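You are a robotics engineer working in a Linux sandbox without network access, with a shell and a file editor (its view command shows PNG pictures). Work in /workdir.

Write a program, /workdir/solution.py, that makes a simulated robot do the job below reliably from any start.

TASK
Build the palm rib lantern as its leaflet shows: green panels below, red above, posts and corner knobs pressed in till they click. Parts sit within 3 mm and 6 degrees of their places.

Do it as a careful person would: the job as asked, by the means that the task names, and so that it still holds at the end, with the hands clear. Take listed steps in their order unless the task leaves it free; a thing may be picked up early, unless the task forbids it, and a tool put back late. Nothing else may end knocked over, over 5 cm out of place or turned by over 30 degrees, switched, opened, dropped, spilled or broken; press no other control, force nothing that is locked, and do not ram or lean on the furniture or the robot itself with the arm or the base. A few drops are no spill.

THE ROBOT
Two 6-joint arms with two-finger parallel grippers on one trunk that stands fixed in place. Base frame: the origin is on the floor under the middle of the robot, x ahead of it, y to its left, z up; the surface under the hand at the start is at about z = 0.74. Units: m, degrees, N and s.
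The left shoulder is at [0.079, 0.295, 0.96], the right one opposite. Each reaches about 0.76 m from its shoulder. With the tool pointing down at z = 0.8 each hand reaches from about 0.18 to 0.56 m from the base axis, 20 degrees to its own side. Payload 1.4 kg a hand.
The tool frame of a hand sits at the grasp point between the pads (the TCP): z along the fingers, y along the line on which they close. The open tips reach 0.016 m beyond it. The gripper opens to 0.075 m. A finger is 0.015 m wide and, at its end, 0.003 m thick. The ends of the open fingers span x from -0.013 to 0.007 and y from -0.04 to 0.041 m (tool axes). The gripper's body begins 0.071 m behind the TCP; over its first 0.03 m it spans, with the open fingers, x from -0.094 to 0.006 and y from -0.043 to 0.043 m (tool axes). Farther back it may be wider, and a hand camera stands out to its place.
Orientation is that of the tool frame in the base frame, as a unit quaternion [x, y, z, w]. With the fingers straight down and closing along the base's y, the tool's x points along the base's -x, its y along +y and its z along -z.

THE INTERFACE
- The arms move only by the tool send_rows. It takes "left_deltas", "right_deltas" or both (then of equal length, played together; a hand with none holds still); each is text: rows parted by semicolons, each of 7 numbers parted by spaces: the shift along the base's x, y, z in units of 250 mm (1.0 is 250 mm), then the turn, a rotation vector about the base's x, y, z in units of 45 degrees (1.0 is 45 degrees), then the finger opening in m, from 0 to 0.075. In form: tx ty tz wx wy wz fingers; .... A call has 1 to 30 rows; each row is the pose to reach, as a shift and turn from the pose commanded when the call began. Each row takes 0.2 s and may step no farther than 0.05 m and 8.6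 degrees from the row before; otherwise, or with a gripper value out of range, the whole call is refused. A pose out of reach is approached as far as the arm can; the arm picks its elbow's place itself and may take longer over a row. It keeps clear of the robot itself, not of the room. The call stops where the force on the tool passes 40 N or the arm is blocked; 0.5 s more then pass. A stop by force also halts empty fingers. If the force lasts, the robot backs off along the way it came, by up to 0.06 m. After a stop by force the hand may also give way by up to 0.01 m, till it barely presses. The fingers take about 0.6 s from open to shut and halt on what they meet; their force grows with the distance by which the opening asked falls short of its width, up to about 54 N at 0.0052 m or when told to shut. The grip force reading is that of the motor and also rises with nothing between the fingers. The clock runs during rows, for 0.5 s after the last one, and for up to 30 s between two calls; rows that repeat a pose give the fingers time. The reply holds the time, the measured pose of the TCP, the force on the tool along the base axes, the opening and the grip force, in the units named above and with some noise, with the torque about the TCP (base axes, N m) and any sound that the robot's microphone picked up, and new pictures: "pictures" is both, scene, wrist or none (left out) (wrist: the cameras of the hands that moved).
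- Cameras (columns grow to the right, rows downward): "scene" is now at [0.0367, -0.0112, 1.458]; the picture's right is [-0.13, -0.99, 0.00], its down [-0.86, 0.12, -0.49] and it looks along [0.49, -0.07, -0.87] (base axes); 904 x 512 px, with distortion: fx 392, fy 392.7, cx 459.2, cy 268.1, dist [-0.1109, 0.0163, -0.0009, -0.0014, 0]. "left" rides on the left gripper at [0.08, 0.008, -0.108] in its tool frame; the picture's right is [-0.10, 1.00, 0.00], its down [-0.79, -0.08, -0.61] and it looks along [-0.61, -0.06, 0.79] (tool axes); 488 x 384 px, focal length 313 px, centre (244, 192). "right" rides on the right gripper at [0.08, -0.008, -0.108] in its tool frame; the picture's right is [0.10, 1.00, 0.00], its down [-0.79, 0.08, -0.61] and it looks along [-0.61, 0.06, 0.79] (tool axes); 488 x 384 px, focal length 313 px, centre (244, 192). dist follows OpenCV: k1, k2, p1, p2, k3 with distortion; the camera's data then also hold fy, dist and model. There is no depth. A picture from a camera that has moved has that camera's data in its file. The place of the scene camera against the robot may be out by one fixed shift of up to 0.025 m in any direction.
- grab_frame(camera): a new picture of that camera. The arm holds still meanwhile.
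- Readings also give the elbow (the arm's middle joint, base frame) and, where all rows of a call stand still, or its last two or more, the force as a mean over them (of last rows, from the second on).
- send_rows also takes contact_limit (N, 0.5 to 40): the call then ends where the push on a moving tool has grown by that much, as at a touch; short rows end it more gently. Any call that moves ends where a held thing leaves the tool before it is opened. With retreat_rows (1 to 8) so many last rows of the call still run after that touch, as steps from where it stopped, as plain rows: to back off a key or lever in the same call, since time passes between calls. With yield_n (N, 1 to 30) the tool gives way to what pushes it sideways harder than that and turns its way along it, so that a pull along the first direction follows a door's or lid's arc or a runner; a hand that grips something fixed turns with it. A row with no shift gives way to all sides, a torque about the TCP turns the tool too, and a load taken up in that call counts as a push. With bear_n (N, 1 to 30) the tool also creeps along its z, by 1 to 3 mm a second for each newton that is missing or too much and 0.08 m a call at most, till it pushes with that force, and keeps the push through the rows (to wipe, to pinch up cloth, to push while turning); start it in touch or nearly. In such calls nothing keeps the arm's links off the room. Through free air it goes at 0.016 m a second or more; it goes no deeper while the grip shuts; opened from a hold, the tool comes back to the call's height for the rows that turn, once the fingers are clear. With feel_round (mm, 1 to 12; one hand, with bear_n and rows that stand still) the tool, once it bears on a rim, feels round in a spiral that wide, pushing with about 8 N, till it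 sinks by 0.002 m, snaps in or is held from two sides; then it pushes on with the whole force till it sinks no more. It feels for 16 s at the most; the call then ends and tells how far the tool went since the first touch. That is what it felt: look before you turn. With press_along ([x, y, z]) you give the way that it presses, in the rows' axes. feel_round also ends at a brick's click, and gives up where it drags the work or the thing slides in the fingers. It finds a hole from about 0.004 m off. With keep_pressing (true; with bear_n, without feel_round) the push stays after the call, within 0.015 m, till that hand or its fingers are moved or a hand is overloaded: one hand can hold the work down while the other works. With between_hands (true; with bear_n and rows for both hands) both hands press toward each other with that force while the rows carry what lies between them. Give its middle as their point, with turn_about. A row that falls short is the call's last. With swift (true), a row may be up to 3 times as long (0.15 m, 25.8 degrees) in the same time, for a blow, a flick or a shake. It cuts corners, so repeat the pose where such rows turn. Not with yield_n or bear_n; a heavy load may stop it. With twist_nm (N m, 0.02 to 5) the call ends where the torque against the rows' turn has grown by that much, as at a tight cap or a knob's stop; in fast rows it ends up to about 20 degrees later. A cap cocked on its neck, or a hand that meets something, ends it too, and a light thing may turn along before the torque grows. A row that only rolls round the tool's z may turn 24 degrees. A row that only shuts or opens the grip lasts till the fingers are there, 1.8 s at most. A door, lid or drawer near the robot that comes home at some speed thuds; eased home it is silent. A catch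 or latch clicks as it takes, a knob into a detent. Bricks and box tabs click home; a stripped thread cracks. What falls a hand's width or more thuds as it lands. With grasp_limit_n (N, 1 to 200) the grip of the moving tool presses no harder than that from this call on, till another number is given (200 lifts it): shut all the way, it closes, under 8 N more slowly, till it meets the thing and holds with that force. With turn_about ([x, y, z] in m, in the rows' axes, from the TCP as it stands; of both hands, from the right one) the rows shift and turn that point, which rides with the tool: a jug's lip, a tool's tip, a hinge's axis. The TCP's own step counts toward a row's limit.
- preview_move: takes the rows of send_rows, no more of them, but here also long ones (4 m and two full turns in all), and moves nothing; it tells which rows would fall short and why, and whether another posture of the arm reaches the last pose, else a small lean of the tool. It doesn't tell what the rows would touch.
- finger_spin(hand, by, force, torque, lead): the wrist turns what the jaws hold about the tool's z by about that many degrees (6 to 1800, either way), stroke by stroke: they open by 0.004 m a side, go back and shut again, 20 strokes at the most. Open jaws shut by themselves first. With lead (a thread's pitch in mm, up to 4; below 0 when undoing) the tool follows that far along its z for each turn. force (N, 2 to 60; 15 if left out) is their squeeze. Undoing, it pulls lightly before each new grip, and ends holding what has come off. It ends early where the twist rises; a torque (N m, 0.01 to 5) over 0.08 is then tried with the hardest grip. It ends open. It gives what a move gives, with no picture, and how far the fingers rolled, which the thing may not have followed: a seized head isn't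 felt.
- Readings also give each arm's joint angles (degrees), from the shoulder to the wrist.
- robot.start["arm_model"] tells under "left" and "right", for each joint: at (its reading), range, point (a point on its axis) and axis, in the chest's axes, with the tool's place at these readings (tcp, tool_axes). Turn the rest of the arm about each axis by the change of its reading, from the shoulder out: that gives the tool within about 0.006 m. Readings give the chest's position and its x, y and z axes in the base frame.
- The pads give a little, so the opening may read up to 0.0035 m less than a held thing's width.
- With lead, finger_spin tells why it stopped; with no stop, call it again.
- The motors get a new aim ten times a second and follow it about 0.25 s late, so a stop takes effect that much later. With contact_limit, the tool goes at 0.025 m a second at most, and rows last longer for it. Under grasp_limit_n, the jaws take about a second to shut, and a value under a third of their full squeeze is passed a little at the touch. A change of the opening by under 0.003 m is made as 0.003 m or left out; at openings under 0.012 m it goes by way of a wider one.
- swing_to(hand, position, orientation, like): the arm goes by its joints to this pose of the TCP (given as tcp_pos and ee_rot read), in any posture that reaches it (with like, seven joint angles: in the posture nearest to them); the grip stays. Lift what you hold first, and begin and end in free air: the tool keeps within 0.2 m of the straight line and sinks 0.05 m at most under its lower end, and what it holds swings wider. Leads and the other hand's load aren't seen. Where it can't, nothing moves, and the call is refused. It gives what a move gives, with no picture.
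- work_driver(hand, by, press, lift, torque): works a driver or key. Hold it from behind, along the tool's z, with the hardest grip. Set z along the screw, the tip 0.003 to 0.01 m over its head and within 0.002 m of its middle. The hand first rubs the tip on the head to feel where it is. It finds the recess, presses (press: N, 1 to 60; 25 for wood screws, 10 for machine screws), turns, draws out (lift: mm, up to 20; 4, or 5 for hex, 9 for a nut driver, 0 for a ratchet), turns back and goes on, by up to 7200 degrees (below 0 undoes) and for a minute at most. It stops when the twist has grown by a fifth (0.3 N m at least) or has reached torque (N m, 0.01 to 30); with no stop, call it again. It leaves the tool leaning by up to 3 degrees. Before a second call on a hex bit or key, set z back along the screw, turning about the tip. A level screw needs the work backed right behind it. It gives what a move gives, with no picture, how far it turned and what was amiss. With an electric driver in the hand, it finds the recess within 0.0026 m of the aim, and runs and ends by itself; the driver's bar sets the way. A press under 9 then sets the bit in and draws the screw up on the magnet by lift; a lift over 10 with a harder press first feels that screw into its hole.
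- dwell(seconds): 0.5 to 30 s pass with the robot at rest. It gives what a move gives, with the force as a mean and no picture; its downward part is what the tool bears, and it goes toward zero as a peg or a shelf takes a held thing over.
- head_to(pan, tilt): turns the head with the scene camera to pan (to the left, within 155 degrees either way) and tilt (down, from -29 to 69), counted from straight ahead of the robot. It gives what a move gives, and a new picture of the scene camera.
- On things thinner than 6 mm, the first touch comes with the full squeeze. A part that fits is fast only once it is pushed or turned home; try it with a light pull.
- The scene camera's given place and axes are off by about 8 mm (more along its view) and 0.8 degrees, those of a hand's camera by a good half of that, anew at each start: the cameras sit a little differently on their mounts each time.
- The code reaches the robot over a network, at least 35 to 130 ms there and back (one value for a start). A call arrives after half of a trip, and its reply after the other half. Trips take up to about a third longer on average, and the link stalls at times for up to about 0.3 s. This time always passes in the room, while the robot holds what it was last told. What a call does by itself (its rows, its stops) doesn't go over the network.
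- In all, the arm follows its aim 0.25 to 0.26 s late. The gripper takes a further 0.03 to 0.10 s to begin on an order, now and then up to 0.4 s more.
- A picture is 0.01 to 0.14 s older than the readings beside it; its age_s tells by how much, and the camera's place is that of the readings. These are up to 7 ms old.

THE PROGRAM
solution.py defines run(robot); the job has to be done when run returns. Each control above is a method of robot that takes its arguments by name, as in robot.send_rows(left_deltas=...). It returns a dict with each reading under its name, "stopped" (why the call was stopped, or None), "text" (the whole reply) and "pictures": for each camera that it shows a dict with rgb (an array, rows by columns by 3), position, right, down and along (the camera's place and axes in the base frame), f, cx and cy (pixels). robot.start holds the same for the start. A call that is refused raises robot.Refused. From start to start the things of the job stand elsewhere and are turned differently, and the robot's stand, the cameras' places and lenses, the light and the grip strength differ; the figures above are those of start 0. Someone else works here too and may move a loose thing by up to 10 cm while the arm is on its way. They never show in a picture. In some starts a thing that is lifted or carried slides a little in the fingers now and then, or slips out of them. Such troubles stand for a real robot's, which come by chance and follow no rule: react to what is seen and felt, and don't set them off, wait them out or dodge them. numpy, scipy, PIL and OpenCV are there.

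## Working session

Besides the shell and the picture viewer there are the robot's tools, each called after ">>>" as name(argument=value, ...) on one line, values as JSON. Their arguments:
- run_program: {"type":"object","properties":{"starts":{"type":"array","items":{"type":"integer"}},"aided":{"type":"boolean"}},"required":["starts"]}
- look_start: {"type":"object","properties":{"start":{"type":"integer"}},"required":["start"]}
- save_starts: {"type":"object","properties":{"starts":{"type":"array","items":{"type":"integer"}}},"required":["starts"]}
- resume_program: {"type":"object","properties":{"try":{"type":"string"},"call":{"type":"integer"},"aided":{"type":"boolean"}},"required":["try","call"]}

Start 0 reads:
t: 0.0
left_tcp_pos: [0.3306, 0.2146, 0.984]
left_ee_rot: [0.0, 1.0, -0.003, 0.0]
left_wrist_force: [-0.4, 0.7, 0.2]
left_torque: [-0.01, -0.01, 0.02]
left_opening: 0.0749
left_finger_force: 0.0
left_joint angles: [15.0, 11.7, 0.0, 90.7, 77.6, 89.7, 15.0]
left_elbow: [0.1309, 0.2812, 1.2181]
right_tcp_pos: [0.3199, -0.0943, 0.9626]
right_ee_rot: [-0.002, 1.0, 0.002, 0.001]
right_wrist_force: [0.0, -0.3, -0.9]
right_torque: [0.02, 0.0, 0.01]
right_opening: 0.0749
right_finger_force: 0.1
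right_joint angles: [34.0, 20.8, 0.0, 83.8, 75.1, 89.8, 33.9]
right_elbow: [0.1541, -0.236, 1.2069]
chest position: [0.0001, 0.0001, 0.9601]
chest axes: [[1.0, 0.0, 0.0], [0.0, 1.0, 0.0], [0.0, 0.0, 1.0]]
head pan, tilt: [-7.7, 60.6]
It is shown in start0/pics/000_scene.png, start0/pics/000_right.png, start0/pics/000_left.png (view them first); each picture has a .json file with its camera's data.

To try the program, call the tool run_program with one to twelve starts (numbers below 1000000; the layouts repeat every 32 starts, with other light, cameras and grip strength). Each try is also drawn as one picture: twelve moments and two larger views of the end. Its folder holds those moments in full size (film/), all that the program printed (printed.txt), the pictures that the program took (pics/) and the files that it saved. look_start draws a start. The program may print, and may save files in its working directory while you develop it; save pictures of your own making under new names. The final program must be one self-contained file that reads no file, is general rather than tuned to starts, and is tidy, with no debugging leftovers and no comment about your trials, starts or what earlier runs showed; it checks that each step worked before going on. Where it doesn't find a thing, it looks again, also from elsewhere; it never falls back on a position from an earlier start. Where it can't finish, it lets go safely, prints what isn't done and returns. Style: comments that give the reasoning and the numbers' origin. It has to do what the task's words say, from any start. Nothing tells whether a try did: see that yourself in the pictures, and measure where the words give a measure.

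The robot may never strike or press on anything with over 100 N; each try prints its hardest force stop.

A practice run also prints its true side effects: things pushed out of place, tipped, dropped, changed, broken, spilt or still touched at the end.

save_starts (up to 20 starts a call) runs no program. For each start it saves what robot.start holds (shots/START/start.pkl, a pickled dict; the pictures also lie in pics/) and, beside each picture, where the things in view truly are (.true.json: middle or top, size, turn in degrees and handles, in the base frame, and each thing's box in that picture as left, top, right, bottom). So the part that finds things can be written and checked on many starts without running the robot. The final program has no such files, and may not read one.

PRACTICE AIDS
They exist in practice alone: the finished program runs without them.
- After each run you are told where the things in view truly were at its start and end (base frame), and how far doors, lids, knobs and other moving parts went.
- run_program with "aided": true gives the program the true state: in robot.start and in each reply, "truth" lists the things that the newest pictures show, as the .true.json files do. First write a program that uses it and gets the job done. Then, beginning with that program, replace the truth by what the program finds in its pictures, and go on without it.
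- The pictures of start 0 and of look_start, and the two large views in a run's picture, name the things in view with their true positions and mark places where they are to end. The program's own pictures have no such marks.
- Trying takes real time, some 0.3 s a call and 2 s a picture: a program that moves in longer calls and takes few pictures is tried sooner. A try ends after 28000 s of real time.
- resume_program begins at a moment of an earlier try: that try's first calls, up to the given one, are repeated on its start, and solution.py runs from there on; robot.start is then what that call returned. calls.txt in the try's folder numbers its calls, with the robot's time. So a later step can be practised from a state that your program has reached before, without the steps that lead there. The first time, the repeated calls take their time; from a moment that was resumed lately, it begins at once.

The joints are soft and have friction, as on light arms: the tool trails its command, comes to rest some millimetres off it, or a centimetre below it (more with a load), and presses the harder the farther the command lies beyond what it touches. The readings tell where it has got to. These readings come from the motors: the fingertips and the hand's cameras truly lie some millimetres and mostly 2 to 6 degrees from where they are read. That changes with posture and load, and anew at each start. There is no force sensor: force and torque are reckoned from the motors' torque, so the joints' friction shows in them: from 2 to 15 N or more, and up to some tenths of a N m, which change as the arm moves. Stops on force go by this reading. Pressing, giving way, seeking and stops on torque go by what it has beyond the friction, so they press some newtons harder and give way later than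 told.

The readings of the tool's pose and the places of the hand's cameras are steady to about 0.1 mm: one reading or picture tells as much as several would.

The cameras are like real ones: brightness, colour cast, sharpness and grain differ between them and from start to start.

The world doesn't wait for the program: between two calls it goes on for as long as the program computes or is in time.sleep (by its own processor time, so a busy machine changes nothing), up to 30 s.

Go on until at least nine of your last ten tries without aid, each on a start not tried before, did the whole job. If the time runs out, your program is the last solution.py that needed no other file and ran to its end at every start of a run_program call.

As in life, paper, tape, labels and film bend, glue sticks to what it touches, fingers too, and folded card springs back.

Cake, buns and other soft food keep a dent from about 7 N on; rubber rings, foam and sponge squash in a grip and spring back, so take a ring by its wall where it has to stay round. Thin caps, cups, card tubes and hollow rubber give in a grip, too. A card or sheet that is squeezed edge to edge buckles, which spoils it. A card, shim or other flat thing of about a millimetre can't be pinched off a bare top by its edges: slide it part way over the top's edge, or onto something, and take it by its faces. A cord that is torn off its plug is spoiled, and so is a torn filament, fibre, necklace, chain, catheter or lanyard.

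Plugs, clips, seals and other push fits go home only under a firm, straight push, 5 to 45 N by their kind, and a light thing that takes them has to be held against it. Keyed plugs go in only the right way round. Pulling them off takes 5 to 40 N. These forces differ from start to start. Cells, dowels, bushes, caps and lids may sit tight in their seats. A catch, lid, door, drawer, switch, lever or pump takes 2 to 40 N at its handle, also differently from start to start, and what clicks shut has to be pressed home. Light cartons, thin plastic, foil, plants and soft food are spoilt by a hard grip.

```bash
cd /workdir; ls -laR . | head -50; cat start0/pics/*.json; nproc; free -g; python3 -V; pip list 2>/dev/null
```

```text
.:
total 16
drwxr-xr-x  4 agent agent 4096 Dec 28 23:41 .
drwxr-xr-x 22 root  root  4096 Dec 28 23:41 ..
drwxr-xr-x  2 agent agent 4096 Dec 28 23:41 pics
drwxr-xr-x  3 agent agent 4096 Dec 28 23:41 start0

./pics:
total 8
drwxr-xr-x 2 agent agent 4096 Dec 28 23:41 .
drwxr-xr-x 4 agent agent 4096 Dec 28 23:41 ..

./start0:
total 12
drwxr-xr-x 3 agent agent 4096 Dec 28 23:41 .
drwxr-xr-x 4 agent agent 4096 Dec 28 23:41 ..
drwxr-xr-x 2 agent agent 4096 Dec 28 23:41 pics

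./start0/pics:
total 1152
drwxr-xr-x 2 agent agent   4096 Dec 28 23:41 .
drwxr-xr-x 3 agent agent   4096 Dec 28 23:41 ..
-rw-r--r-- 1 agent agent    198 Jan  1  1970 000_left.json
-rw-r--r-- 1 agent agent 306317 Jan  1  1970 000_left.png
-rw-r--r-- 1 agent agent    198 Jan  1  1970 000_right.json
-rw-r--r-- 1 agent agent 216494 Jan  1  1970 000_right.png
-rw-r--r-- 1 agent agent    278 Jan  1  1970 000_scene.json
-rw-r--r-- 1 agent agent 632251 Jan  1  1970 000_scene.png
{"position": [0.2512, 0.2227, 1.0928], "right": [0.0988, 0.9951, -0.0061], "down": [0.7874, -0.0744, 0.612], "along": [0.6085, -0.0653, -0.7909], "f": 313.2, "cx": 244.0, "cy": 192.0, "age_s": 0.02}{"position": [0.2394, -0.1015, 1.0707], "right": [-0.0993, 0.9951, 0.0044], "down": [0.786, 0.0758, 0.6136], "along": [0.6102, 0.0644, -0.7896], "f": 313.2, "cx": 244.0, "cy": 192.0, "age_s": 0.036}{"position": [0.0367, -0.0112, 1.458], "right": [-0.1335, -0.9911, 0.0], "down": [-0.863, 0.1162, -0.4916], "along": [0.4872, -0.0656, -0.8708], "f": 392.0, "cx": 459.2, "cy": 268.1, "fy": 392.7, "dist": [-0.1109, 0.0163, -0.0009, -0.0014, 0], "model": "radial", "age_s": 0.032}2
               total        used        free      shared  buff/cache   available
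Mem:               3           0           3           0           0           3
Swap:              0           0           0
Python 3.13.15
```

View /workdir/start0/pics/000_scene.png

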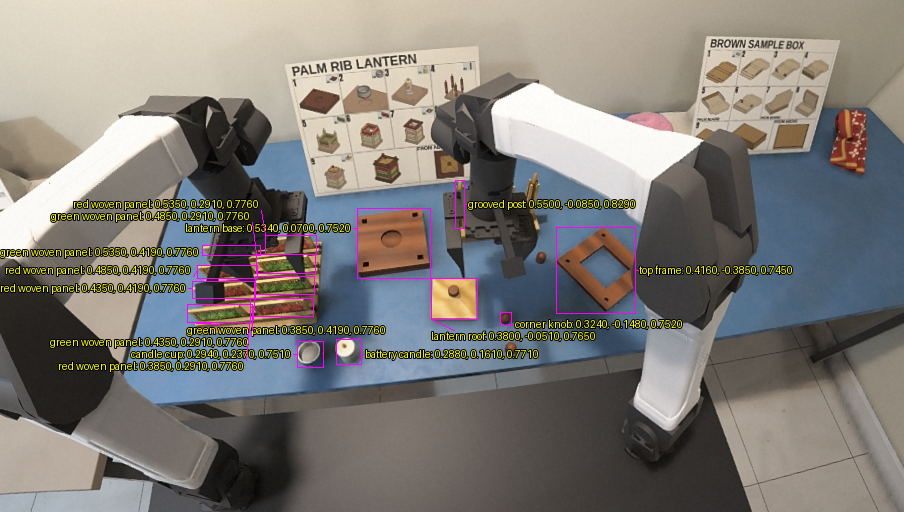

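View /workdir/start0/pics/000_right.png

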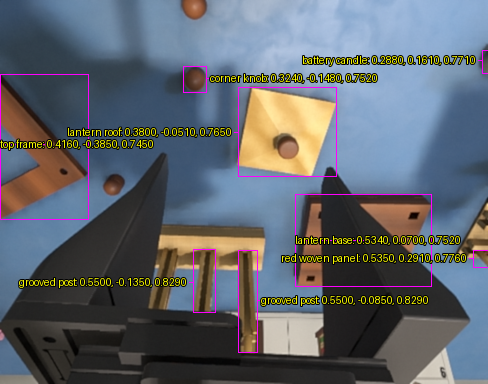

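View /workdir/start0/pics/000_left.png

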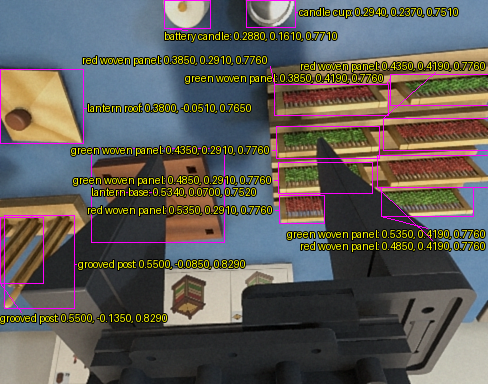

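>>> save_starts(starts=[0,1,2,3,4,5,6,7,8,9,10,11,12,13,14,15])

```text
shots/0: start.pkl, pics/000_scene.true.json, pics/000_right.true.json, pics/000_left.true.json
shots/1: start.pkl, pics/000_scene.true.json, pics/000_right.true.json, pics/000_left.true.json
shots/2: start.pkl, pics/000_scene.true.json, pics/000_right.true.json, pics/000_left.true.json
shots/3: start.pkl, pics/000_scene.true.json, pics/000_right.true.json, pics/000_left.true.json
shots/4: start.pkl, pics/000_scene.true.json, pics/000_right.true.json, pics/000_left.true.json
shots/5: start.pkl, pics/000_scene.true.json, pics/000_right.true.json, pics/000_left.true.json
shots/6: start.pkl, pics/000_scene.true.json, pics/000_right.true.json, pics/000_left.true.json
shots/7: start.pkl, pics/000_scene.true.json, pics/000_right.true.json, pics/000_left.true.json
shots/8: start.pkl, pics/000_scene.true.json, pics/000_right.true.json, pics/000_left.true.json
shots/9: start.pkl, pics/000_scene.true.json, pics/000_right.true.json, pics/000_left.true.json
shots/10: start.pkl, pics/000_scene.true.json, pics/000_right.true.json, pics/000_left.true.json
shots/11: start.pkl, pics/000_scene.true.json, pics/000_right.true.json, pics/000_left.true.json
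shots/12: start.pkl, pics/000_scene.true.json, pics/000_right.true.json, pics/000_left.true.json
shots/13: start.pkl, pics/000_scene.true.json, pics/000_right.true.json, pics/000_left.true.json
shots/14: start.pkl, pics/000_scene.true.json, pics/000_right.true.json, pics/000_left.true.json
shots/15: start.pkl, pics/000_scene.true.json, pics/000_right.true.json, pics/000_left.true.json
```

>>> look_start(start=1)

```text
t: 0.0
left_tcp_pos: [0.3041, 0.1391, 0.9628]
left_ee_rot: [0.002, 1.0, 0.0, 0.003]
left_wrist_force: [-0.2, -0.3, 0.1]
left_torque: [-0.02, 0.0, -0.06]
left_opening: 0.075
left_finger_force: 0.1
left_joint angles: [29.3, 12.5, 0.0, 94.5, 72.7, 90.2, 29.1]
left_elbow: [0.1271, 0.2623, 1.218]
right_tcp_pos: [0.3161, -0.1084, 0.9625]
right_ee_rot: [-0.003, 1.0, -0.002, 0.002]
right_wrist_force: [-1.1, -0.3, -0.6]
right_torque: [-0.03, 0.03, 0.0]
right_opening: 0.075
right_finger_force: 0.0
right_joint angles: [32.7, 18.5, 0.0, 87.1, 74.4, 90.3, 32.5]
right_elbow: [0.1472, -0.2441, 1.2098]
chest position: [0.0001, 0.0001, 0.9599]
chest axes: [[1.0, 0.0004, 0.0], [-0.0004, 1.0, 0.0], [0.0, 0.0, 1.0]]
head pan, tilt: [-10.1, 59.4]
pictures: runs/002_start1/pics/000_scene.png, runs/002_start1/pics/000_right.png, runs/002_start1/pics/000_left.png
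```

```bash
cd /workdir; cat shots/0/pics/000_scene.true.json; echo; cat shots/0/pics/000_left.true.json | head -c 1500; echo; python3 -c "
import pickle,pprint
s=pickle.load(open('shots/0/start.pkl','rb'))
for k,v in s.items():
    if k=='pictures':
        for c,p in v.items():
            print(c,{a:(b if a!='rgb' else b.shape) for a,b in p.items()})
    else: print(k, repr(v))
"; python3 -c "
import numpy,scipy,cv2,PIL;print(numpy.__version__,scipy.__version__,cv2.__version__,PIL.__version__)"; python3 -c "import matplotlib"; python3 -c "import torch"; python3 -c "import sklearn"; which gcc g++
```

```text
{"time_s": 0.0, "things": [{"name": "lantern base", "centre": [0.534, 0.07, 0.752], "size": [0.15, 0.15, 0.024], "yaw": 92.0, "tilt": 0, "foot_top_z": [0.74, 0.764], "box": [357, 208, 430, 278]}, {"name": "candle cup", "centre": [0.294, 0.237, 0.751], "size": [0.045, 0.045, 0.022], "yaw": 137.0, "tilt": 0, "foot_top_z": [0.74, 0.762], "box": [297, 341, 323, 367]}, {"name": "battery candle", "centre": [0.288, 0.161, 0.771], "size": [0.036, 0.036, 0.062], "yaw": -117.0, "tilt": 0, "foot_top_z": [0.74, 0.802], "box": [336, 339, 361, 364]}, {"name": "green woven panel", "centre": [0.385, 0.419, 0.776], "size": [0.106, 0.006, 0.06], "yaw": -90.0, "tilt": 0, "foot_top_z": [0.746, 0.806], "box": [187, 304, 252, 322]}, {"name": "green woven panel", "centre": [0.435, 0.291, 0.776], "size": [0.106, 0.006, 0.06], "yaw": -90.0, "tilt": 0, "foot_top_z": [0.746, 0.806], "box": [255, 276, 314, 294]}, {"name": "green woven panel", "centre": [0.535, 0.419, 0.776], "size": [0.106, 0.006, 0.06], "yaw": -90.0, "tilt": 0, "foot_top_z": [0.746, 0.806], "box": [202, 245, 260, 255]}, {"name": "green woven panel", "centre": [0.485, 0.291, 0.776], "size": [0.106, 0.006, 0.06], "yaw": -90.0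, "tilt": 0, "foot_top_z": [0.746, 0.806], "box": [256, 254, 315, 273]}, {"name": "red woven panel", "centre": [0.435, 0.419, 0.776], "size": [0.106, 0.006, 0.06], "yaw": -90.0, "tilt": 0, "foot_top_z": [0.746, 0.806], "box": [192, 281, 254, 298]}, {"name": "red woven panel", "centre": [0.385, 0.291, 0.776], "size": [0.106, 0.006, 0.06], "yaw": -90.0, "tilt": 0, "foot_top_z": [0.746, 0.806], "box": [250, 298, 313, 316]}, {"name": "red woven panel", "centre": [0.485, 0.419, 0.776], "size": [0.106, 0.006, 0.06], "yaw": -90.0, "tilt": 0, "foot_top_z": [0.746, 0.806], "box": [197, 265, 257, 278]}, {"name": "red woven panel", "centre": [0.535, 0.291, 0.776], "size": [0.106, 0.006, 0.06], "yaw": -90.0, "tilt": 0, "foot_top_z": [0.746, 0.806], "box": [265, 235, 316, 254]}, {"name": "top frame", "centre": [0.416, -0.385, 0.745], "size": [0.15, 0.15, 0.01], "yaw": -151.0, "tilt": 0, "foot_top_z": [0.74, 0.75], "box": [556, 227, 635, 313]}, {"name": "lantern roof", "centre": [0.38, -0.051, 0.765], "size": [0.09, 0.09, 0.05], "yaw": -97.0, "tilt": 0, "foot_top_z": [0.74, 0.79], "box": [431, 278, 477, 319]}, {"name": "grooved post", "centre": [0.55, -0.085, 0.829], "size": [0.018, 0.018, 0.16], "yaw": -90.0, "tilt": 0, "foot_top_z": [0.749, 0.909], "box": [455, 180, 464, 228]}, {"name": "corner knob", "centre": [0.324, -0.148, 0.752], "size": [0.021, 0.021, 0.025], "yaw": -127.0, "tilt": 0, "foot_top_z": [0.74, 0.765], "box": [500, 312, 511, 325]}, {"name": "grooved post", "centre": [0.55, -0.135, 0.829], "size": [0.018, 0.018, 0.16], "yaw": -90.0, "tilt": 0, "foot_top_z": [0.749, 0.909]}]}
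{"time_s": 0.0, "things": [{"name": "lantern base", "centre": [0.534, 0.07, 0.752], "size": [0.15, 0.15, 0.024], "yaw": 92.0, "tilt": 0, "foot_top_z": [0.74, 0.764], "box": [91, 148, 224, 242]}, {"name": "candle cup", "centre": [0.294, 0.237, 0.751], "size": [0.045, 0.045, 0.022], "yaw": 137.0, "tilt": 0, "foot_top_z": [0.74, 0.762], "box": [246, 0, 295, 27]}, {"name": "battery candle", "centre": [0.288, 0.161, 0.771], "size": [0.036, 0.036, 0.062], "yaw": -117.0, "tilt": 0, "foot_top_z": [0.74, 0.802], "box": [164, 0, 210, 28]}, {"name": "green woven panel", "centre": [0.385, 0.419, 0.776], "size": [0.106, 0.006, 0.06], "yaw": -90.0, "tilt": 0, "foot_top_z": [0.746, 0.806], "box": [390, 74, 488, 105]}, {"name": "green woven panel", "centre": [0.435, 0.291, 0.776], "size": [0.106, 0.006, 0.06], "yaw": -90.0, "tilt": 0, "foot_top_z": [0.746, 0.806], "box": [276, 126, 379, 158]}, {"name": "green woven panel", "centre": [0.535, 0.419, 0.776], "size": [0.106, 0.006, 0.06], "yaw": -90.0, "tilt": 0, "foot_top_z": [0.746, 0.806], "box": [381, 187, 473, 216]}, {"name": "green woven panel", "centre": [0.485, 0.291, 0.776], "size": [0.106, 0.006, 0.06], "yaw": -90.0, "tilt": 0, "foot_top_z": [0.746, 0.806], "box": [278, 162, 372, 193]}, {"name": "red woven panel", "centre": [0.435, 0.419, 0.776], "size": [0.106, 0.006, 0.06], "yaw": -90.0, "tilt": 0, "foot_top_z": [0.746, 0.806], "box": [383, 118, 488, 150]}, {"name": "red woven panel", "centre": [0.385, 0.291, 0.776], "size": [0.106, 
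stopped None
text 't: 0.0\nleft_tcp_pos: [0.3306, 0.2146, 0.984]\nleft_ee_rot: [0.0, 1.0, -0.003, 0.0]\nleft_wrist_force: [-0.4, 0.7, 0.2]\nleft_torque: [-0.01, -0.01, 0.02]\nleft_opening: 0.0749\nleft_finger_force: 0.0\nleft_joint angles: [15.0, 11.7, 0.0, 90.7, 77.6, 89.7, 15.0]\nleft_elbow: [0.1309, 0.2812, 1.2181]\nright_tcp_pos: [0.3199, -0.0943, 0.9626]\nright_ee_rot: [-0.002, 1.0, 0.002, 0.001]\nright_wrist_force: [0.0, -0.3, -0.9]\nright_torque: [0.02, 0.0, 0.01]\nright_opening: 0.0749\nright_finger_force: 0.1\nright_joint angles: [34.0, 20.8, 0.0, 83.8, 75.1, 89.8, 33.9]\nright_elbow: [0.1541, -0.236, 1.2069]\nchest position: [0.0001, 0.0001, 0.9601]\nchest axes: [[1.0, 0.0, 0.0], [0.0, 1.0, 0.0], [0.0, 0.0, 1.0]]\nhead pan, tilt: [-7.7, 60.6]'
t 0.0
left_tcp_pos [0.3306, 0.2146, 0.984]
left_ee_rot [0.0, 1.0, -0.003, 0.0]
left_wrist_force [-0.4, 0.7, 0.2]
left_torque [-0.01, -0.01, 0.02]
left_opening 0.0749
left_finger_force 0.0
left_joint angles [15.0, 11.7, 0.0, 90.7, 77.6, 89.7, 15.0]
left_elbow [0.1309, 0.2812, 1.2181]
right_tcp_pos [0.3199, -0.0943, 0.9626]
right_ee_rot [-0.002, 1.0, 0.002, 0.001]
right_wrist_force [0.0, -0.3, -0.9]
right_torque [0.02, 0.0, 0.01]
right_opening 0.0749
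right_finger_force 0.1
right_joint angles [34.0, 20.8, 0.0, 83.8, 75.1, 89.8, 33.9]
right_elbow [0.1541, -0.236, 1.2069]
chest position [0.0001, 0.0001, 0.9601]
chest axes [[1.0, 0.0, 0.0], [0.0, 1.0, 0.0], [0.0, 0.0, 1.0]]
head pan, tilt [-7.7, 60.6]
scene {'position': array([ 0.0367, -0.0112,  1.458 ]), 'right': array([-0.1335, -0.9911,  0.    ]), 'down': array([-0.863 ,  0.1162, -0.4916]), 'along': array([ 0.4872, -0.0656, -0.8708]), 'f': 392.0, 'cx': 459.2, 'cy': 268.1, 'fy': 392.7, 'dist': array([-0.1109,  0.0163, -0.0009, -0.0014,  0.    ]), 'model': 'radial', 'age_s': 0.032, 'rgb': (512, 904, 3)}
right {'position': array([ 0.2394, -0.1015,  1.0707]), 'right': array([-0.0993,  0.9951,  0.0044]), 'down': array([0.786 , 0.0758, 0.6136]), 'along': array([ 0.6102,  0.0644, -0.7896]), 'f': 313.2, 'cx': 244.0, 'cy': 192.0, 'age_s': 0.036, 'rgb': (384, 488, 3)}
left {'position': array([0.2512, 0.2227, 1.0928]), 'right': array([ 0.0988,  0.9951, -0.0061]), 'down': array([ 0.7874, -0.0744,  0.612 ]), 'along': array([ 0.6085, -0.0653, -0.7909]), 'f': 313.2, 'cx': 244.0, 'cy': 192.0, 'age_s': 0.02, 'rgb': (384, 488, 3)}
arm_model {'left': {'at': [15.04, 11.73, 0.0, 90.66, 77.55, 89.7, 15.0], 'range': [[-148.0, 173.0], [-88.0, 118.0], [0.0, 0.0], [2.0, 175.0], [-88.0, 88.0], [2.0, 178.0], [-118.0, 118.0]], 'point': [[0.06, 0.3, -0.0409], [0.0793, 0.2948, 0.0], [0.0793, 0.2948, 0.0], [0.1312, 0.2809, 0.2585], [0.3747, 0.2154, 0.2645], [0.4129, 0.2052, 0.1905], [0.3747, 0.2152, 0.1552]], 'axis': [[0.0, 0.0, -1.0], [0.2595, 0.9657, 0.0], [0.0, 0.0, 0.0], [0.2595, 0.9657, 0.0], [0.2595, 0.9657, 0.0], [0.9657, -0.2595, 0.0008], [0.0006, 0.0053, 1.0]], 'slides': [False, False, False, False, False, False, False], 'tcp': [0.3307, 0.2146, 0.0242], 'tool_axes': [[-1.0, 0.0008, 0.0005],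 [0.0007, 1.0, -0.0053], [-0.0006, -0.0053, -1.0]]}, 'right': {'at': [34.02, 20.84, 0.0, 83.8, 75.11, 89.8, 33.86], 'range': [[-148.0, 173.0], [-88.0, 118.0], [0.0, 0.0], [2.0, 175.0], [-88.0, 88.0], [2.0, 178.0], [-118.0, 118.0]], 'point': [[0.06, -0.3, -0.0409], [0.0766, -0.2888, 0.0], [0.0766, -0.2888, 0.0], [0.1544, -0.2362, 0.2467], [0.3635, -0.0951, 0.2429], [0.3965, -0.0729, 0.169], [0.3638, -0.0948, 0.1336]], 'axis': [[0.0, 0.0, 1.0], [-0.5595, 0.8288, 0.0], [0.0, 0.0, 0.0], [-0.5595, 0.8288, 0.0], [-0.5595, 0.8288, 0.0], [-0.8288, -0.5595, -0.0043], [0.0016, 0.0053, -1.0]], 'slides': [False, False, False, False, False, False, False], 'tcp': [0.32, -0.0942, 0.0025], 'tool_axes': [[-1.0, -0.0028, -0.0016], [-0.0028, 1.0, 0.0053], [0.0016, 0.0053, -1.0]]}}
2.3.5 1.16.1 4.12.0 12.3.0Traceback (most recent call last):
  File "<string>", line 1, in <module>
    import matplotlib
ModuleNotFoundError: No module named 'matplotlib'
Traceback (most recent call last):
  File "<string>", line 1, in <module>
    import torch
ModuleNotFoundError: No module named 'torch'
Traceback (most recent call last):
  File "<string>", line 1, in <module>
    import sklearn
ModuleNotFoundError: No module named 'sklearn'
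which: no gcc in (/usr/local/sbin:/usr/local/bin:/usr/sbin:/usr/bin:/sbin:/bin)
which: no g++ in (/usr/local/sbin:/usr/local/bin:/usr/sbin:/usr/bin:/sbin:/bin)
```

View /workdir/runs/002_start1/pics/000_scene.png

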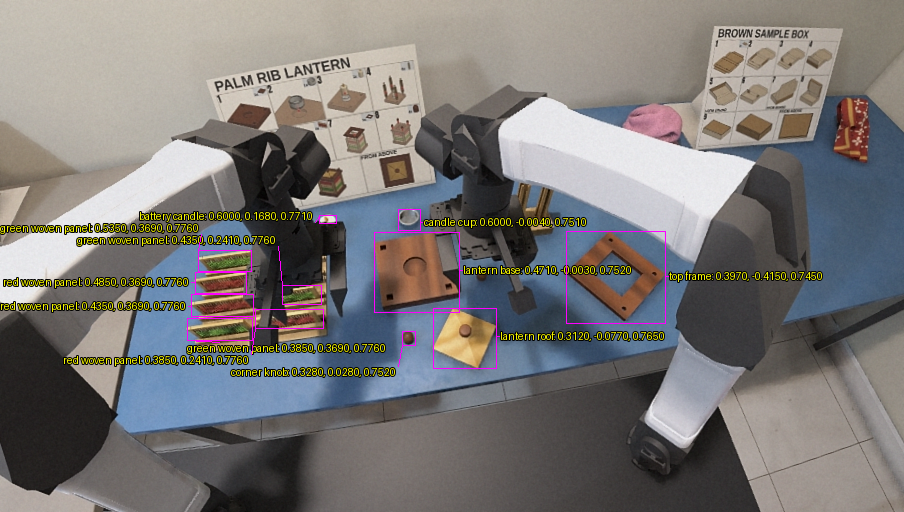

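>>> save_starts(starts=[16,17,18,19,20,21,22,23,24,25,26,27,28,29,30,31])

```text
shots/16: start.pkl, pics/000_scene.true.json, pics/000_right.true.json, pics/000_left.true.json
shots/17: start.pkl, pics/000_scene.true.json, pics/000_right.true.json, pics/000_left.true.json
shots/18: start.pkl, pics/000_scene.true.json, pics/000_right.true.json, pics/000_left.true.json
shots/19: start.pkl, pics/000_scene.true.json, pics/000_right.true.json, pics/000_left.true.json
shots/20: start.pkl, pics/000_scene.true.json, pics/000_right.true.json, pics/000_left.true.json
shots/21: start.pkl, pics/000_scene.true.json, pics/000_right.true.json, pics/000_left.true.json
shots/22: start.pkl, pics/000_scene.true.json, pics/000_right.true.json, pics/000_left.true.json
shots/23: start.pkl, pics/000_scene.true.json, pics/000_right.true.json, pics/000_left.true.json
shots/24: start.pkl, pics/000_scene.true.json, pics/000_right.true.json, pics/000_left.true.json
shots/25: start.pkl, pics/000_scene.true.json, pics/000_right.true.json, pics/000_left.true.json
shots/26: start.pkl, pics/000_scene.true.json, pics/000_right.true.json, pics/000_left.true.json
shots/27: start.pkl, pics/000_scene.true.json, pics/000_right.true.json, pics/000_left.true.json
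shots/28: start.pkl, pics/000_scene.true.json, pics/000_right.true.json, pics/000_left.true.json
shots/29: start.pkl, pics/000_scene.true.json, pics/000_right.true.json, pics/000_left.true.json
shots/30: start.pkl, pics/000_scene.true.json, pics/000_right.true.json, pics/000_left.true.json
shots/31: start.pkl, pics/000_scene.true.json, pics/000_right.true.json, pics/000_left.true.json
```

```bash
cd /workdir; cat > /tmp/tab.py <<'E'
import json,glob,pickle
for s in range(32):
    th={}
    for f in glob.glob(f'shots/{s}/pics/*.true.json'):
        for t in json.load(open(f))['things']:
            th[(t['name'],tuple(t['centre']))]=t
    st=pickle.load(open(f'shots/{s}/start.pkl','rb'))
    print('==',s,st['chest position'],st['left_tcp_pos'],st['right_tcp_pos'],st['head pan, tilt'])
    by={}
    for (n,c),t in sorted(th.items()):
        by.setdefault(n,[]).append((c[0],c[1],t['yaw']))
    for n,v in by.items(): print('   ',n,v)
E
python3 /tmp/tab.py | head -230
```

```text
== 0 [0.0001, 0.0001, 0.9601] [0.3306, 0.2146, 0.984] [0.3199, -0.0943, 0.9626] [-7.7, 60.6]
    battery candle [(0.288, 0.161, -117.0)]
    candle cup [(0.294, 0.237, 137.0)]
    corner knob [(0.324, -0.148, -127.0)]
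    green woven panel [(0.385, 0.419, -90.0), (0.435, 0.291, -90.0), (0.485, 0.291, -90.0), (0.535, 0.419, -90.0)]
    grooved post [(0.55, -0.135, -90.0), (0.55, -0.085, -90.0)]
    lantern base [(0.534, 0.07, 92.0)]
    lantern roof [(0.38, -0.051, -97.0)]
    red woven panel [(0.385, 0.291, -90.0), (0.435, 0.419, -90.0), (0.485, 0.419, -90.0), (0.535, 0.291, -90.0)]
    top frame [(0.416, -0.385, -151.0)]
== 1 [0.0001, 0.0001, 0.9599] [0.3041, 0.1391, 0.9628] [0.3161, -0.1084, 0.9625] [-10.1, 59.4]
    battery candle [(0.6, 0.168, -26.0)]
    candle cup [(0.6, -0.004, -91.0)]
    corner knob [(0.328, 0.028, -73.0)]
    green woven panel [(0.385, 0.369, -90.0), (0.435, 0.241, -90.0), (0.485, 0.241, -90.0), (0.535, 0.369, -90.0)]
    grooved post [(0.55, -0.185, -90.0), (0.55, -0.135, -90.0)]
    lantern base [(0.471, -0.003, 2.0)]
    lantern roof [(0.312, -0.077, -34.0)]
    red woven panel [(0.385, 0.241, -90.0), (0.435, 0.369, -90.0), (0.485, 0.369, -90.0), (0.535, 0.241, -90.0)]
    top frame [(0.397, -0.415, -146.0)]
== 2 [-0.0001, 0.0001, 0.9599] [0.3268, 0.2224, 0.9623] [0.2792, -0.4431, 0.9804] [15.2, 59.9]
    battery candle [(0.517, -0.238, 69.0)]
    candle cup [(0.381, 0.231, 104.0)]
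    corner knob [(0.513, -0.111, 40.0)]
    green woven panel [(0.435, 0.419, -90.0), (0.485, 0.291, -90.0), (0.535, 0.291, -90.0), (0.585, 0.419, -90.0)]
    grooved post [(0.6, -0.135, -90.0), (0.6, -0.085, -90.0)]
    lantern base [(0.561, 0.137, -172.0)]
    lantern roof [(0.57, -0.331, -78.0)]
    red woven panel [(0.435, 0.291, -90.0), (0.485, 0.419, -90.0), (0.535, 0.419, -90.0), (0.585, 0.291, -90.0)]
    top frame [(0.394, -0.188, 174.0)]
== 3 [-0.0002, -0.0001, 0.96] [0.3175, 0.2842, 1.0235] [0.3031, -0.3894, 0.9578] [5.3, 57.3]
    battery candle [(0.368, 0.188, 141.0)]
    candle cup [(0.641, 0.194, -81.0)]
    corner knob [(0.549, -0.028, 155.0)]
    green woven panel [(0.435, 0.469, -90.0), (0.485, 0.341, -90.0), (0.535, 0.341, -90.0), (0.585, 0.469, -90.0)]
    grooved post [(0.6, -0.085, -90.0), (0.6, -0.035, -90.0)]
    lantern base [(0.491, 0.181, -90.0)]
    lantern roof [(0.371, -0.036, -82.0)]
    red woven panel [(0.435, 0.341, -90.0), (0.485, 0.469, -90.0), (0.535, 0.469, -90.0), (0.585, 0.341, -90.0)]
    top frame [(0.385, -0.206, -77.0)]
== 4 [0.0001, 0.0, 0.96] [0.2149, 0.5099, 0.9623] [0.2945, -0.4069, 0.9596] [6.5, 56.8]
    battery candle [(0.362, 0.318, -32.0)]
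    candle cup [(0.353, 0.392, 122.0)]
    corner knob [(0.31, -0.037, 113.0)]
    green woven panel [(0.435, 0.469, -90.0), (0.485, 0.341, -90.0), (0.535, 0.341, -90.0), (0.585, 0.469, -90.0)]
    grooved post [(0.6, -0.085, -90.0), (0.6, -0.035, -90.0)]
    lantern base [(0.569, 0.162, -109.0)]
    lantern roof [(0.383, 0.113, 137.0)]
    red woven panel [(0.435, 0.341, -90.0), (0.485, 0.469, -90.0), (0.535, 0.469, -90.0), (0.585, 0.341, -90.0)]
    top frame [(0.426, -0.299, 20.0)]
== 5 [0.0003, -0.0001, 0.96] [0.3189, 0.1029, 0.9619] [0.2582, -0.4677, 0.9604] [-14.0, 63.2]
    battery candle [(0.419, -0.12, -2.0)]
    candle cup [(0.237, 0.328, 85.0)]
    corner knob [(0.541, -0.456, -150.0)]
    green woven panel [(0.335, 0.319, -90.0), (0.385, 0.191, -90.0), (0.435, 0.191, -90.0), (0.485, 0.319, -90.0)]
    grooved post [(0.5, -0.235, -90.0), (0.5, -0.185, -90.0)]
    lantern base [(0.447, -0.006, -89.0)]
    lantern roof [(0.283, -0.066, -44.0)]
    red woven panel [(0.335, 0.191, -90.0), (0.385, 0.319, -90.0), (0.435, 0.319, -90.0), (0.485, 0.191, -90.0)]
    top frame [(0.318, -0.424, 17.0)]
== 6 [0.0002, 0.0001, 0.9599] [0.2962, 0.4114, 0.9604] [0.2192, -0.508, 1.0273] [-11.7, 59.1]
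    battery candle [(0.263, -0.013, -114.0)]
    candle cup [(0.326, -0.018, 0.0)]
    corner knob [(0.444, 0.053, 60.0)]
    green woven panel [(0.385, 0.269, -90.0), (0.435, 0.141, -90.0), (0.485, 0.141, -90.0), (0.535, 0.269, -90.0)]
    grooved post [(0.55, -0.285, -90.0), (0.55, -0.235, -90.0)]
    lantern base [(0.54, -0.062, -90.0)]
    lantern roof [(0.319, -0.175, -112.0)]
    red woven panel [(0.385, 0.141, -90.0), (0.435, 0.269, -90.0), (0.485, 0.269, -90.0), (0.535, 0.141, -90.0)]
    top frame [(0.37, -0.398, 123.0)]
== 7 [-0.0001, 0.0001, 0.96] [0.2898, 0.419, 0.9605] [0.3234, -0.2276, 0.963] [-6.4, 68.4]
    battery candle [(0.307, -0.155, -33.0)]
    candle cup [(0.262, 0.158, 30.0)]
    corner knob [(0.528, 0.098, -138.0)]
    green woven panel [(0.335, 0.269, -90.0), (0.385, 0.141, -90.0), (0.435, 0.141, -90.0), (0.485, 0.269, -90.0)]
    grooved post [(0.5, -0.285, -90.0), (0.5, -0.235, -90.0)]
    lantern base [(0.383, -0.038, -92.0)]
    lantern roof [(0.381, -0.288, -22.0)]
    red woven panel [(0.335, 0.141, -90.0), (0.385, 0.269, -90.0), (0.435, 0.269, -90.0), (0.485, 0.141, -90.0)]
    top frame [(0.36, -0.468, -81.0)]
== 8 [-0.0001, 0.0, 0.96] [0.2393, 0.4887, 1.0009] [0.2803, -0.4332, 0.9893] [-3.4, 52.8]
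    battery candle [(0.636, -0.077, 179.0)]
    candle cup [(0.373, 0.199, 166.0)]
    corner knob [(0.655, -0.008, 19.0)]
    green woven panel [(0.435, 0.369, -90.0), (0.485, 0.241, -90.0), (0.535, 0.241, -90.0), (0.585, 0.369, -90.0)]
    grooved post [(0.6, -0.185, -90.0), (0.6, -0.135, -90.0)]
    lantern base [(0.518, 0.055, 101.0)]
    lantern roof [(0.412, -0.171, -163.0)]
    red woven panel [(0.435, 0.241, -90.0), (0.485, 0.369, -90.0), (0.535, 0.369, -90.0), (0.585, 0.241, -90.0)]
    top frame [(0.366, -0.368, -173.0)]
== 9 [0.0001, -0.0001, 0.9602] [0.3013, 0.1438, 0.9966] [0.3107, -0.1197, 0.9872] [10.0, 60.8]
    battery candle [(0.326, 0.206, 137.0)]
    candle cup [(0.323, 0.332, 117.0)]
    corner knob [(0.357, 0.124, -119.0)]
    green woven panel [(0.385, 0.369, -90.0), (0.435, 0.241, -90.0), (0.485, 0.241, -90.0), (0.535, 0.369, -90.0)]
    grooved post [(0.55, -0.185, -90.0), (0.55, -0.135, -90.0)]
    lantern base [(0.521, 0.059, 29.0)]
    lantern roof [(0.33, -0.043, 64.0)]
    red woven panel [(0.385, 0.241, -90.0), (0.435, 0.369, -90.0), (0.485, 0.369, -90.0), (0.535, 0.241, -90.0)]
    top frame [(0.439, -0.288, -82.0)]
== 10 [0.0001, 0.0, 0.9603] [0.305, 0.2536, 1.015] [0.2992, -0.3948, 0.9602] [19.7, 65.0]
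    battery candle [(0.247, 0.249, 157.0)]
    candle cup [(0.269, 0.41, 180.0)]
    corner knob [(0.339, 0.169, 153.0)]
    green woven panel [(0.335, 0.469, -90.0), (0.385, 0.341, -90.0), (0.435, 0.341, -90.0), (0.485, 0.469, -90.0)]
    grooved post [(0.5, -0.085, -90.0), (0.5, -0.035, -90.0)]
    lantern base [(0.492, 0.179, 179.0)]
    lantern roof [(0.4, 0.014, -116.0)]
    red woven panel [(0.335, 0.341, -90.0), (0.385, 0.469, -90.0), (0.435, 0.469, -90.0), (0.485, 0.341, -90.0)]
    top frame [(0.328, -0.228, 170.0)]
== 11 [0.0002, 0.0001, 0.96] [0.345, 0.1947, 0.9626] [0.2782, -0.4447, 0.9614] [-8.3, 58.0]
    battery candle [(0.351, 0.104, -91.0)]
    candle cup [(0.413, -0.177, -12.0)]
    corner knob [(0.582, 0.169, -50.0)]
    green woven panel [(0.385, 0.369, -90.0), (0.435, 0.241, -90.0), (0.485, 0.241, -90.0), (0.535, 0.369, -90.0)]
    grooved post [(0.55, -0.185, -90.0), (0.55, -0.135, -90.0)]
    lantern base [(0.504, 0.01, 18.0)]
    lantern roof [(0.334, -0.063, -106.0)]
    red woven panel [(0.385, 0.241, -90.0), (0.435, 0.369, -90.0), (0.485, 0.369, -90.0), (0.535, 0.241, -90.0)]
    top frame [(0.365, -0.351, 32.0)]
== 12 [0.0, 0.0001, 0.9598] [0.2954, 0.4104, 1.0043] [0.3526, -0.3191, 0.9629] [-11.0, 65.3]
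    battery candle [(0.217, -0.043, -162.0)]
    candle cup [(0.559, 0.056, 132.0)]
    corner knob [(0.441, -0.178, 58.0)]
    green woven panel [(0.335, 0.269, -90.0), (0.385, 0.141, -90.0), (0.435, 0.141, -90.0), (0.485, 0.269, -90.0)]
    grooved post [(0.5, -0.285, -90.0), (0.5, -0.235, -90.0)]
    lantern base [(0.387, -0.045, -79.0)]
    lantern roof [(0.297, -0.326, -4.0)]
    red woven panel [(0.335, 0.141, -90.0), (0.385, 0.269, -90.0), (0.435, 0.269, -90.0), (0.485, 0.141, -90.0)]
    top frame [(0.306, -0.501, -25.0)]
== 13 [0.0001, -0.0, 0.96] [0.3034, 0.258, 1.0174] [0.2993, -0.3994, 0.9893] [19.5, 64.3]
    battery candle [(0.268, 0.295, -3.0)]
    candle cup [(0.242, 0.144, -157.0)]
    corner knob [(0.381, -0.021, 23.0)]
    green woven panel [(0.335, 0.419, -90.0), (0.385, 0.291, -90.0), (0.435, 0.291, -90.0), (0.485, 0.419, -90.0)]
    grooved post [(0.5, -0.135, -90.0), (0.5, -0.085, -90.0)]
    lantern base [(0.481, 0.12, -11.0)]
    lantern roof [(0.277, -0.063, 179.0)]
    red woven panel [(0.335, 0.291, -90.0), (0.385, 0.419, -90.0), (0.435, 0.419, -90.0), (0.485, 0.291, -90.0)]
    top frame [(0.372, -0.225, -10.0)]
== 14 [-0.0001, 0.0001, 0.9599] [0.2857, 0.1739, 0.9877] [0.2657, -0.0682, 0.9894] [-9.7, 65.4]
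    battery candle [(0.206, 0.368, -179.0)]
    candle cup [(0.192, 0.076, 100.0)]
    corner knob [(0.587, -0.362, -56.0)]
    green woven panel [(0.285, 0.369, -90.0), (0.335, 0.241, -90.0), (0.385, 0.241, -90.0), (0.435, 0.369, -90.0)]
    grooved post [(0.45, -0.185, -90.0), (0.45, -0.135, -90.0)]
    lantern base [(0.406, 0.066, -177.0)]
    lantern roof [(0.243, -0.106, -165.0)]
    red woven panel [(0.285, 0.241, -90.0), (0.335, 0.369, -90.0), (0.385, 0.369, -90.0), (0.435, 0.241, -90.0)]
    top frame [(0.315, -0.411, 156.0)]
== 15 [-0.0001, 0.0001, 0.96] [0.3183, 0.0984, 0.9628] [0.2851, -0.1741, 0.9897] [-9.8, 61.4]
    battery candle [(0.284, 0.166, 10.0)]
    candle cup [(0.249, -0.25, 156.0)]
    corner knob [(0.355, -0.267, 167.0)]
    green woven panel [(0.335, 0.269, -90.0), (0.385, 0.141, -90.0), (0.435, 0.141, -90.0), (0.485, 0.269, -90.0)]
    grooved post [(0.5, -0.285, -90.0), (0.5, -0.235, -90.0)]
    lantern base [(0.401, -0.026, 92.0)]
    lantern roof [(0.349, -0.189, 4.0)]
    red woven panel [(0.335, 0.141, -90.0), (0.385, 0.269, -90.0), (0.435, 0.269, -90.0), (0.485, 0.141, -90.0)]
    top frame [(0.365, -0.463, 46.0)]
== 16 [-0.0001, 0.0001, 0.96] [0.281, 0.1802, 1.0195] [0.2699, -0.0439, 0.9621] [8.8, 55.3]
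    battery candle [(0.318, -0.004, -86.0)]
    candle cup [(0.701, 0.265, 138.0)]
    corner knob [(0.382, 0.091, -101.0)]
    green woven panel [(0.435, 0.419, -90.0), (0.485, 0.291, -90.0), (0.535, 0.291, -90.0), (0.585, 0.419, -90.0)]
    grooved post [(0.6, -0.135, -90.0), (0.6, -0.085, -90.0)]
    lantern base [(0.517, 0.083, -94.0)]
    lantern roof [(0.348, 0.205, -14.0)]
    red woven panel [(0.435, 0.291, -90.0), (0.485, 0.419, -90.0), (0.535, 0.419, -90.0), (0.585, 0.291, -90.0)]
    top frame [(0.466, -0.244, -149.0)]
== 17 [0.0001, 0.0001, 0.9601] [0.3607, 0.3176, 0.9613] [0.2923, -0.414, 0.9591] [1.4, 56.0]
    battery candle [(0.278, 0.392, -43.0)]
    candle cup [(0.58, 0.075, 88.0)]
    corner knob [(0.472, -0.281, 172.0)]
    green woven panel [(0.385, 0.419, -90.0), (0.435, 0.291, -90.0), (0.485, 0.291, -90.0), (0.535, 0.419, -90.0)]
    grooved post [(0.55, -0.135, -90.0), (0.55, -0.085, -90.0)]
    lantern base [(0.459, 0.114, -92.0)]
    lantern roof [(0.36, -0.084, -85.0)]
    red woven panel [(0.385, 0.291, -90.0), (0.435, 0.419, -90.0), (0.485, 0.419, -90.0), (0.535, 0.291, -90.0)]
    top frame [(0.342, -0.271, -19.0)]
== 18 [-0.0001, 0.0, 0.96] [0.3101, 0.1242, 0.9924] [0.329, -0.217, 0.9614] [-19.7, 64.5]
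    battery candle [(0.393, -0.147, -94.0)]
    candle cup [(0.491, 0.067, -155.0)]
    corner knob [(0.47, -0.18, 57.0)]
    green woven panel [(0.285, 0.269, -90.0), (0.335, 0.141, -90.0), (0.385, 0.141, -90.0), (0.435, 0.269, -90.0)]
    grooved post [(0.45, -0.285, -90.0), (0.45, -0.235, -90.0)]
    lantern base [(0.366, -0.033, -87.0)]
    lantern roof [(0.283, -0.25, 48.0)]
    red woven panel [(0.285, 0.141, -90.0), (0.335, 0.269, -90.0), (0.385, 0.269, -90.0), (0.435, 0.141, -90.0)]
    top frame [(0.286, -0.494, 75.0)]
== 19 [-0.0002, -0.0, 0.9602] [0.365, 0.2901, 0.9621] [0.3043, -0.3844, 0.9593] [22.3, 64.8]
    battery candle [(0.525, 0.143, -77.0)]
    candle cup [(0.284, 0.366, -38.0)]
    corner knob [(0.579, 0.138, 101.0)]
    green woven panel [(0.335, 0.469, -90.0), (0.385, 0.341, -90.0), (0.435, 0.341, -90.0), (0.485, 0.469, -90.0)]
    grooved post [(0.5, -0.085, -90.0), (0.5, -0.035, -90.0)]
    lantern base [(0.364, 0.168, -60.0)]
    lantern roof [(0.366, -0.024, -137.0)]
    red woven panel [(0.335, 0.341, -90.0), (0.385, 0.469, -90.0), (0.435, 0.469, -90.0), (0.485, 0.341, -90.0)]
    top frame [(0.316, -0.243, 87.0)]
== 20 [0.0, -0.0002, 0.96] [0.3228, 0.0826, 0.9633] [0.3131, -0.2393, 1.0255] [-5.1, 61.9]
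    battery candle [(0.333, -0.021, -81.0)]
    candle cup [(0.274, 0.136, -144.0)]
    corner knob [(0.409, 0.051, -156.0)]
    green woven panel [(0.335, 0.269, -90.0), (0.385, 0.141, -90.0), (0.435, 0.141, -90.0), (0.485, 0.269, -90.0)]
    grooved post [(0.5, -0.285, -90.0), (0.5, -0.235, -90.0)]
    lantern base [(0.486, -0.067, -97.0)]
    lantern roof [(0.327, -0.179, 86.0)]
    red woven panel [(0.335, 0.141, -90.0), (0.385, 0.269, -90.0), (0.435, 0.269, -90.0), (0.485, 0.141, -90.0)]
    top frame [(0.343, -0.456, -92.0)]
== 21 [-0.0001, 0.0002, 0.96] [0.3407, 0.1937, 0.9632] [0.2875, -0.4269, 0.9605] [19.4, 67.3]
    battery candle [(0.239, 0.273, -12.0)]
    candle cup [(0.302, 0.122, -133.0)]
    corner knob [(0.442, -0.066, -31.0)]
    green woven panel [(0.335, 0.469, -90.0), (0.385, 0.341, -90.0), (0.435, 0.341, -90.0), (0.485, 0.469, -90.0)]
    grooved post [(0.5, -0.085, -90.0), (0.5, -0.035, -90.0)]
    lantern base [(0.514, 0.13, 173.0)]
    lantern roof [(0.284, 0.01, 168.0)]
    red woven panel [(0.335, 0.341, -90.0), (0.385, 0.469, -90.0), (0.435, 0.469, -90.0), (0.485, 0.341, -90.0)]
    top frame [(0.291, -0.172, -117.0)]
== 22 [0.0001, -0.0, 0.96] [0.2994, 0.147, 1.0222] [0.3113, -0.1203, 0.9845] [-4.6, 63.2]
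    battery candle [(0.23, 0.179, 153.0)]
    candle cup [(0.238, 0.27, 20.0)]
    corner knob [(0.358, 0.083, -100.0)]
    green woven panel [(0.335, 0.319, -90.0), (0.385, 0.191, -90.0), (0.435, 0.191, -90.0), (0.485, 0.319, -90.0)]
    grooved post [(0.5, -0.235, -90.0), (0.5, -0.185, -90.0)]
    lantern base [(0.501, 0.0, 94.0)]
    lantern roof [(0.28, 0.068, 180.0)]
    red woven panel [(0.335, 0.191, -90.0), (0.385, 0.319, -90.0), (0.435, 0.319, -90.0), (0.485, 0.191, -90.0)]
    top frame [(0.386, -0.301, 174.0)]Exception ignored on flushing sys.stdout:
BrokenPipeError: [Errno 32] Broken pipe
```

```bash
mkdir -p /workdir/dev; cd /workdir; cat > dev/lib0.py <<'E'
import numpy as np, cv2, time, pickle
from scipy.spatial.transform import Rotation as Rot, Slerp
np.set_printoptions(precision=4, suppress=True, linewidth=200)
DOWN = Rot.from_quat([0,1,0,0])
def rz(d): return Rot.from_euler('z', d, degrees=True)
def ry(d): return Rot.from_euler('y', d, degrees=True)
def rx(d): return Rot.from_euler('x', d, degrees=True)
class Arm:
    def __init__(s, robot, side):
        s.r=robot; s.side=side; s.last=robot.start
        s.p=np.array(robot.start[side+'_tcp_pos']); s.R=Rot.from_quat(robot.start[side+'_ee_rot']); s.g=round(min(0.075,robot.start[side+'_opening']),4)
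    def rows(s,p,R,g,step=0.04,astep=8):
        dp=np.array(p)-s.p; dr=(R*s.R.inv()).as_rotvec(degrees=True)
        n=int(max(1,np.ceil(np.linalg.norm(dp)/step),np.ceil(np.linalg.norm(dr)/astep)))
        return [(dp*(i+1)/n, dr*(i+1)/n, g) for i in range(n)]
    def txt(s,rows):
        return '; '.join(' '.join('%.6f'%v for v in [*(a/0.25),*(b/45),g]) for a,b,g in rows)
    def go(s,p=None,R=None,g=None,step=0.04,astep=8,hold=0,**kw):
        p=s.p if p is None else np.array(p,float); R=s.R if R is None else R; g=s.g if g is None else g
        rows=s.rows(p,R,g,step,astep)
        if len(rows)+hold>30:
            k=20/len(rows)
            s.go(s.p+(p-s.p)*k, Rot.from_rotvec((R*s.R.inv()).as_rotvec()*k)*s.R, g, step, astep)
            return s.go(p,R,g,step,astep,hold,**kw)
        rows+= [rows[-1]]*hold
        o=s.r.send_rows(**{s.side+'_deltas':s.txt(rows)},**kw)
        s.p=p; s.R=R; s.g=g; s.last=o
        return o
    def pos(s): return np.array(s.last[s.side+'_tcp_pos'])
    def rot(s): return Rot.from_quat(s.last[s.side+'_ee_rot'])
    def show(s,tag=''):
        o=s.last
        print(tag,s.side,'t',o['t'],'cmd',s.p,'err mm',((s.pos()-s.p)*1000).round(1),'rot err',(s.rot()*s.R.inv()).as_rotvec(degrees=True).round(2),'F',o[s.side+'_wrist_force'],'open',o[s.side+'_opening'],o[s.side+'_finger_force'],'J',o[s.side+'_joint angles'],o['stopped'])
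E
cat dev/lib0.py > solution.py; cat >> solution.py <<'E'
def run(robot):
    L=Arm(robot,'left'); Rr=Arm(robot,'right')
    print(robot.start.get('truth'))
    o=L.go([0.15,0.55,1.05],rz(60)*DOWN); L.show(); print(o['text']); print(o.keys())
    o=Rr.go([0.15,-0.55,1.05],rz(-60)*DOWN); Rr.show()
    o=robot.head_to(pan=0,tilt=55); print(o['text'])
    o=robot.head_to(pan=8,tilt=40)
    # leaflet
    for y,z,x in ((0.15,1.02,0.55),(0.26,1.06,0.66),(0.16,1.06,0.66),(0.06,1.06,0.66),(0.06,0.98,0.64),(0.16,0.98,0.64),(0.26,0.98,0.64)):
        o=L.go([x,y,z],ry(-45)*DOWN,hold=2,pictures='wrist'); L.show()
    o=L.go([0.5,0.25,1.05],DOWN); L.show()
    o=L.go([0.534,0.07,0.86],DOWN,hold=2,pictures='wrist'); L.show()
    o=L.go([0.45,0.29,0.88],DOWN,hold=2,pictures='wrist'); L.show()
    o=L.go([0.36,0.29,0.84],ry(-20)*DOWN,hold=2,pictures='wrist'); L.show()
    o=L.go([0.31,0.2,0.84],DOWN,hold=2,pictures='wrist'); L.show()
    o=L.go([0.25,0.45,1.0],DOWN); L.show()
    o=Rr.go([0.5,-0.11,1.05],DOWN); Rr.show()
    o=Rr.go([0.57,-0.11,0.95],DOWN,hold=2,pictures='wrist'); Rr.show()
    o=Rr.go([0.47,-0.11,0.92],ry(-30)*DOWN,hold=2,pictures='wrist'); Rr.show()
    o=Rr.go([0.39,-0.05,0.83],DOWN,hold=2,pictures='wrist'); Rr.show()
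    o=Rr.go([0.33,-0.148,0.79],DOWN,hold=2,pictures='wrist'); Rr.show()
    o=Rr.go([0.43,-0.385,0.85],DOWN,hold=2,pictures='wrist'); Rr.show()
    print(o['text'])
E
```

```text
(no output)
```

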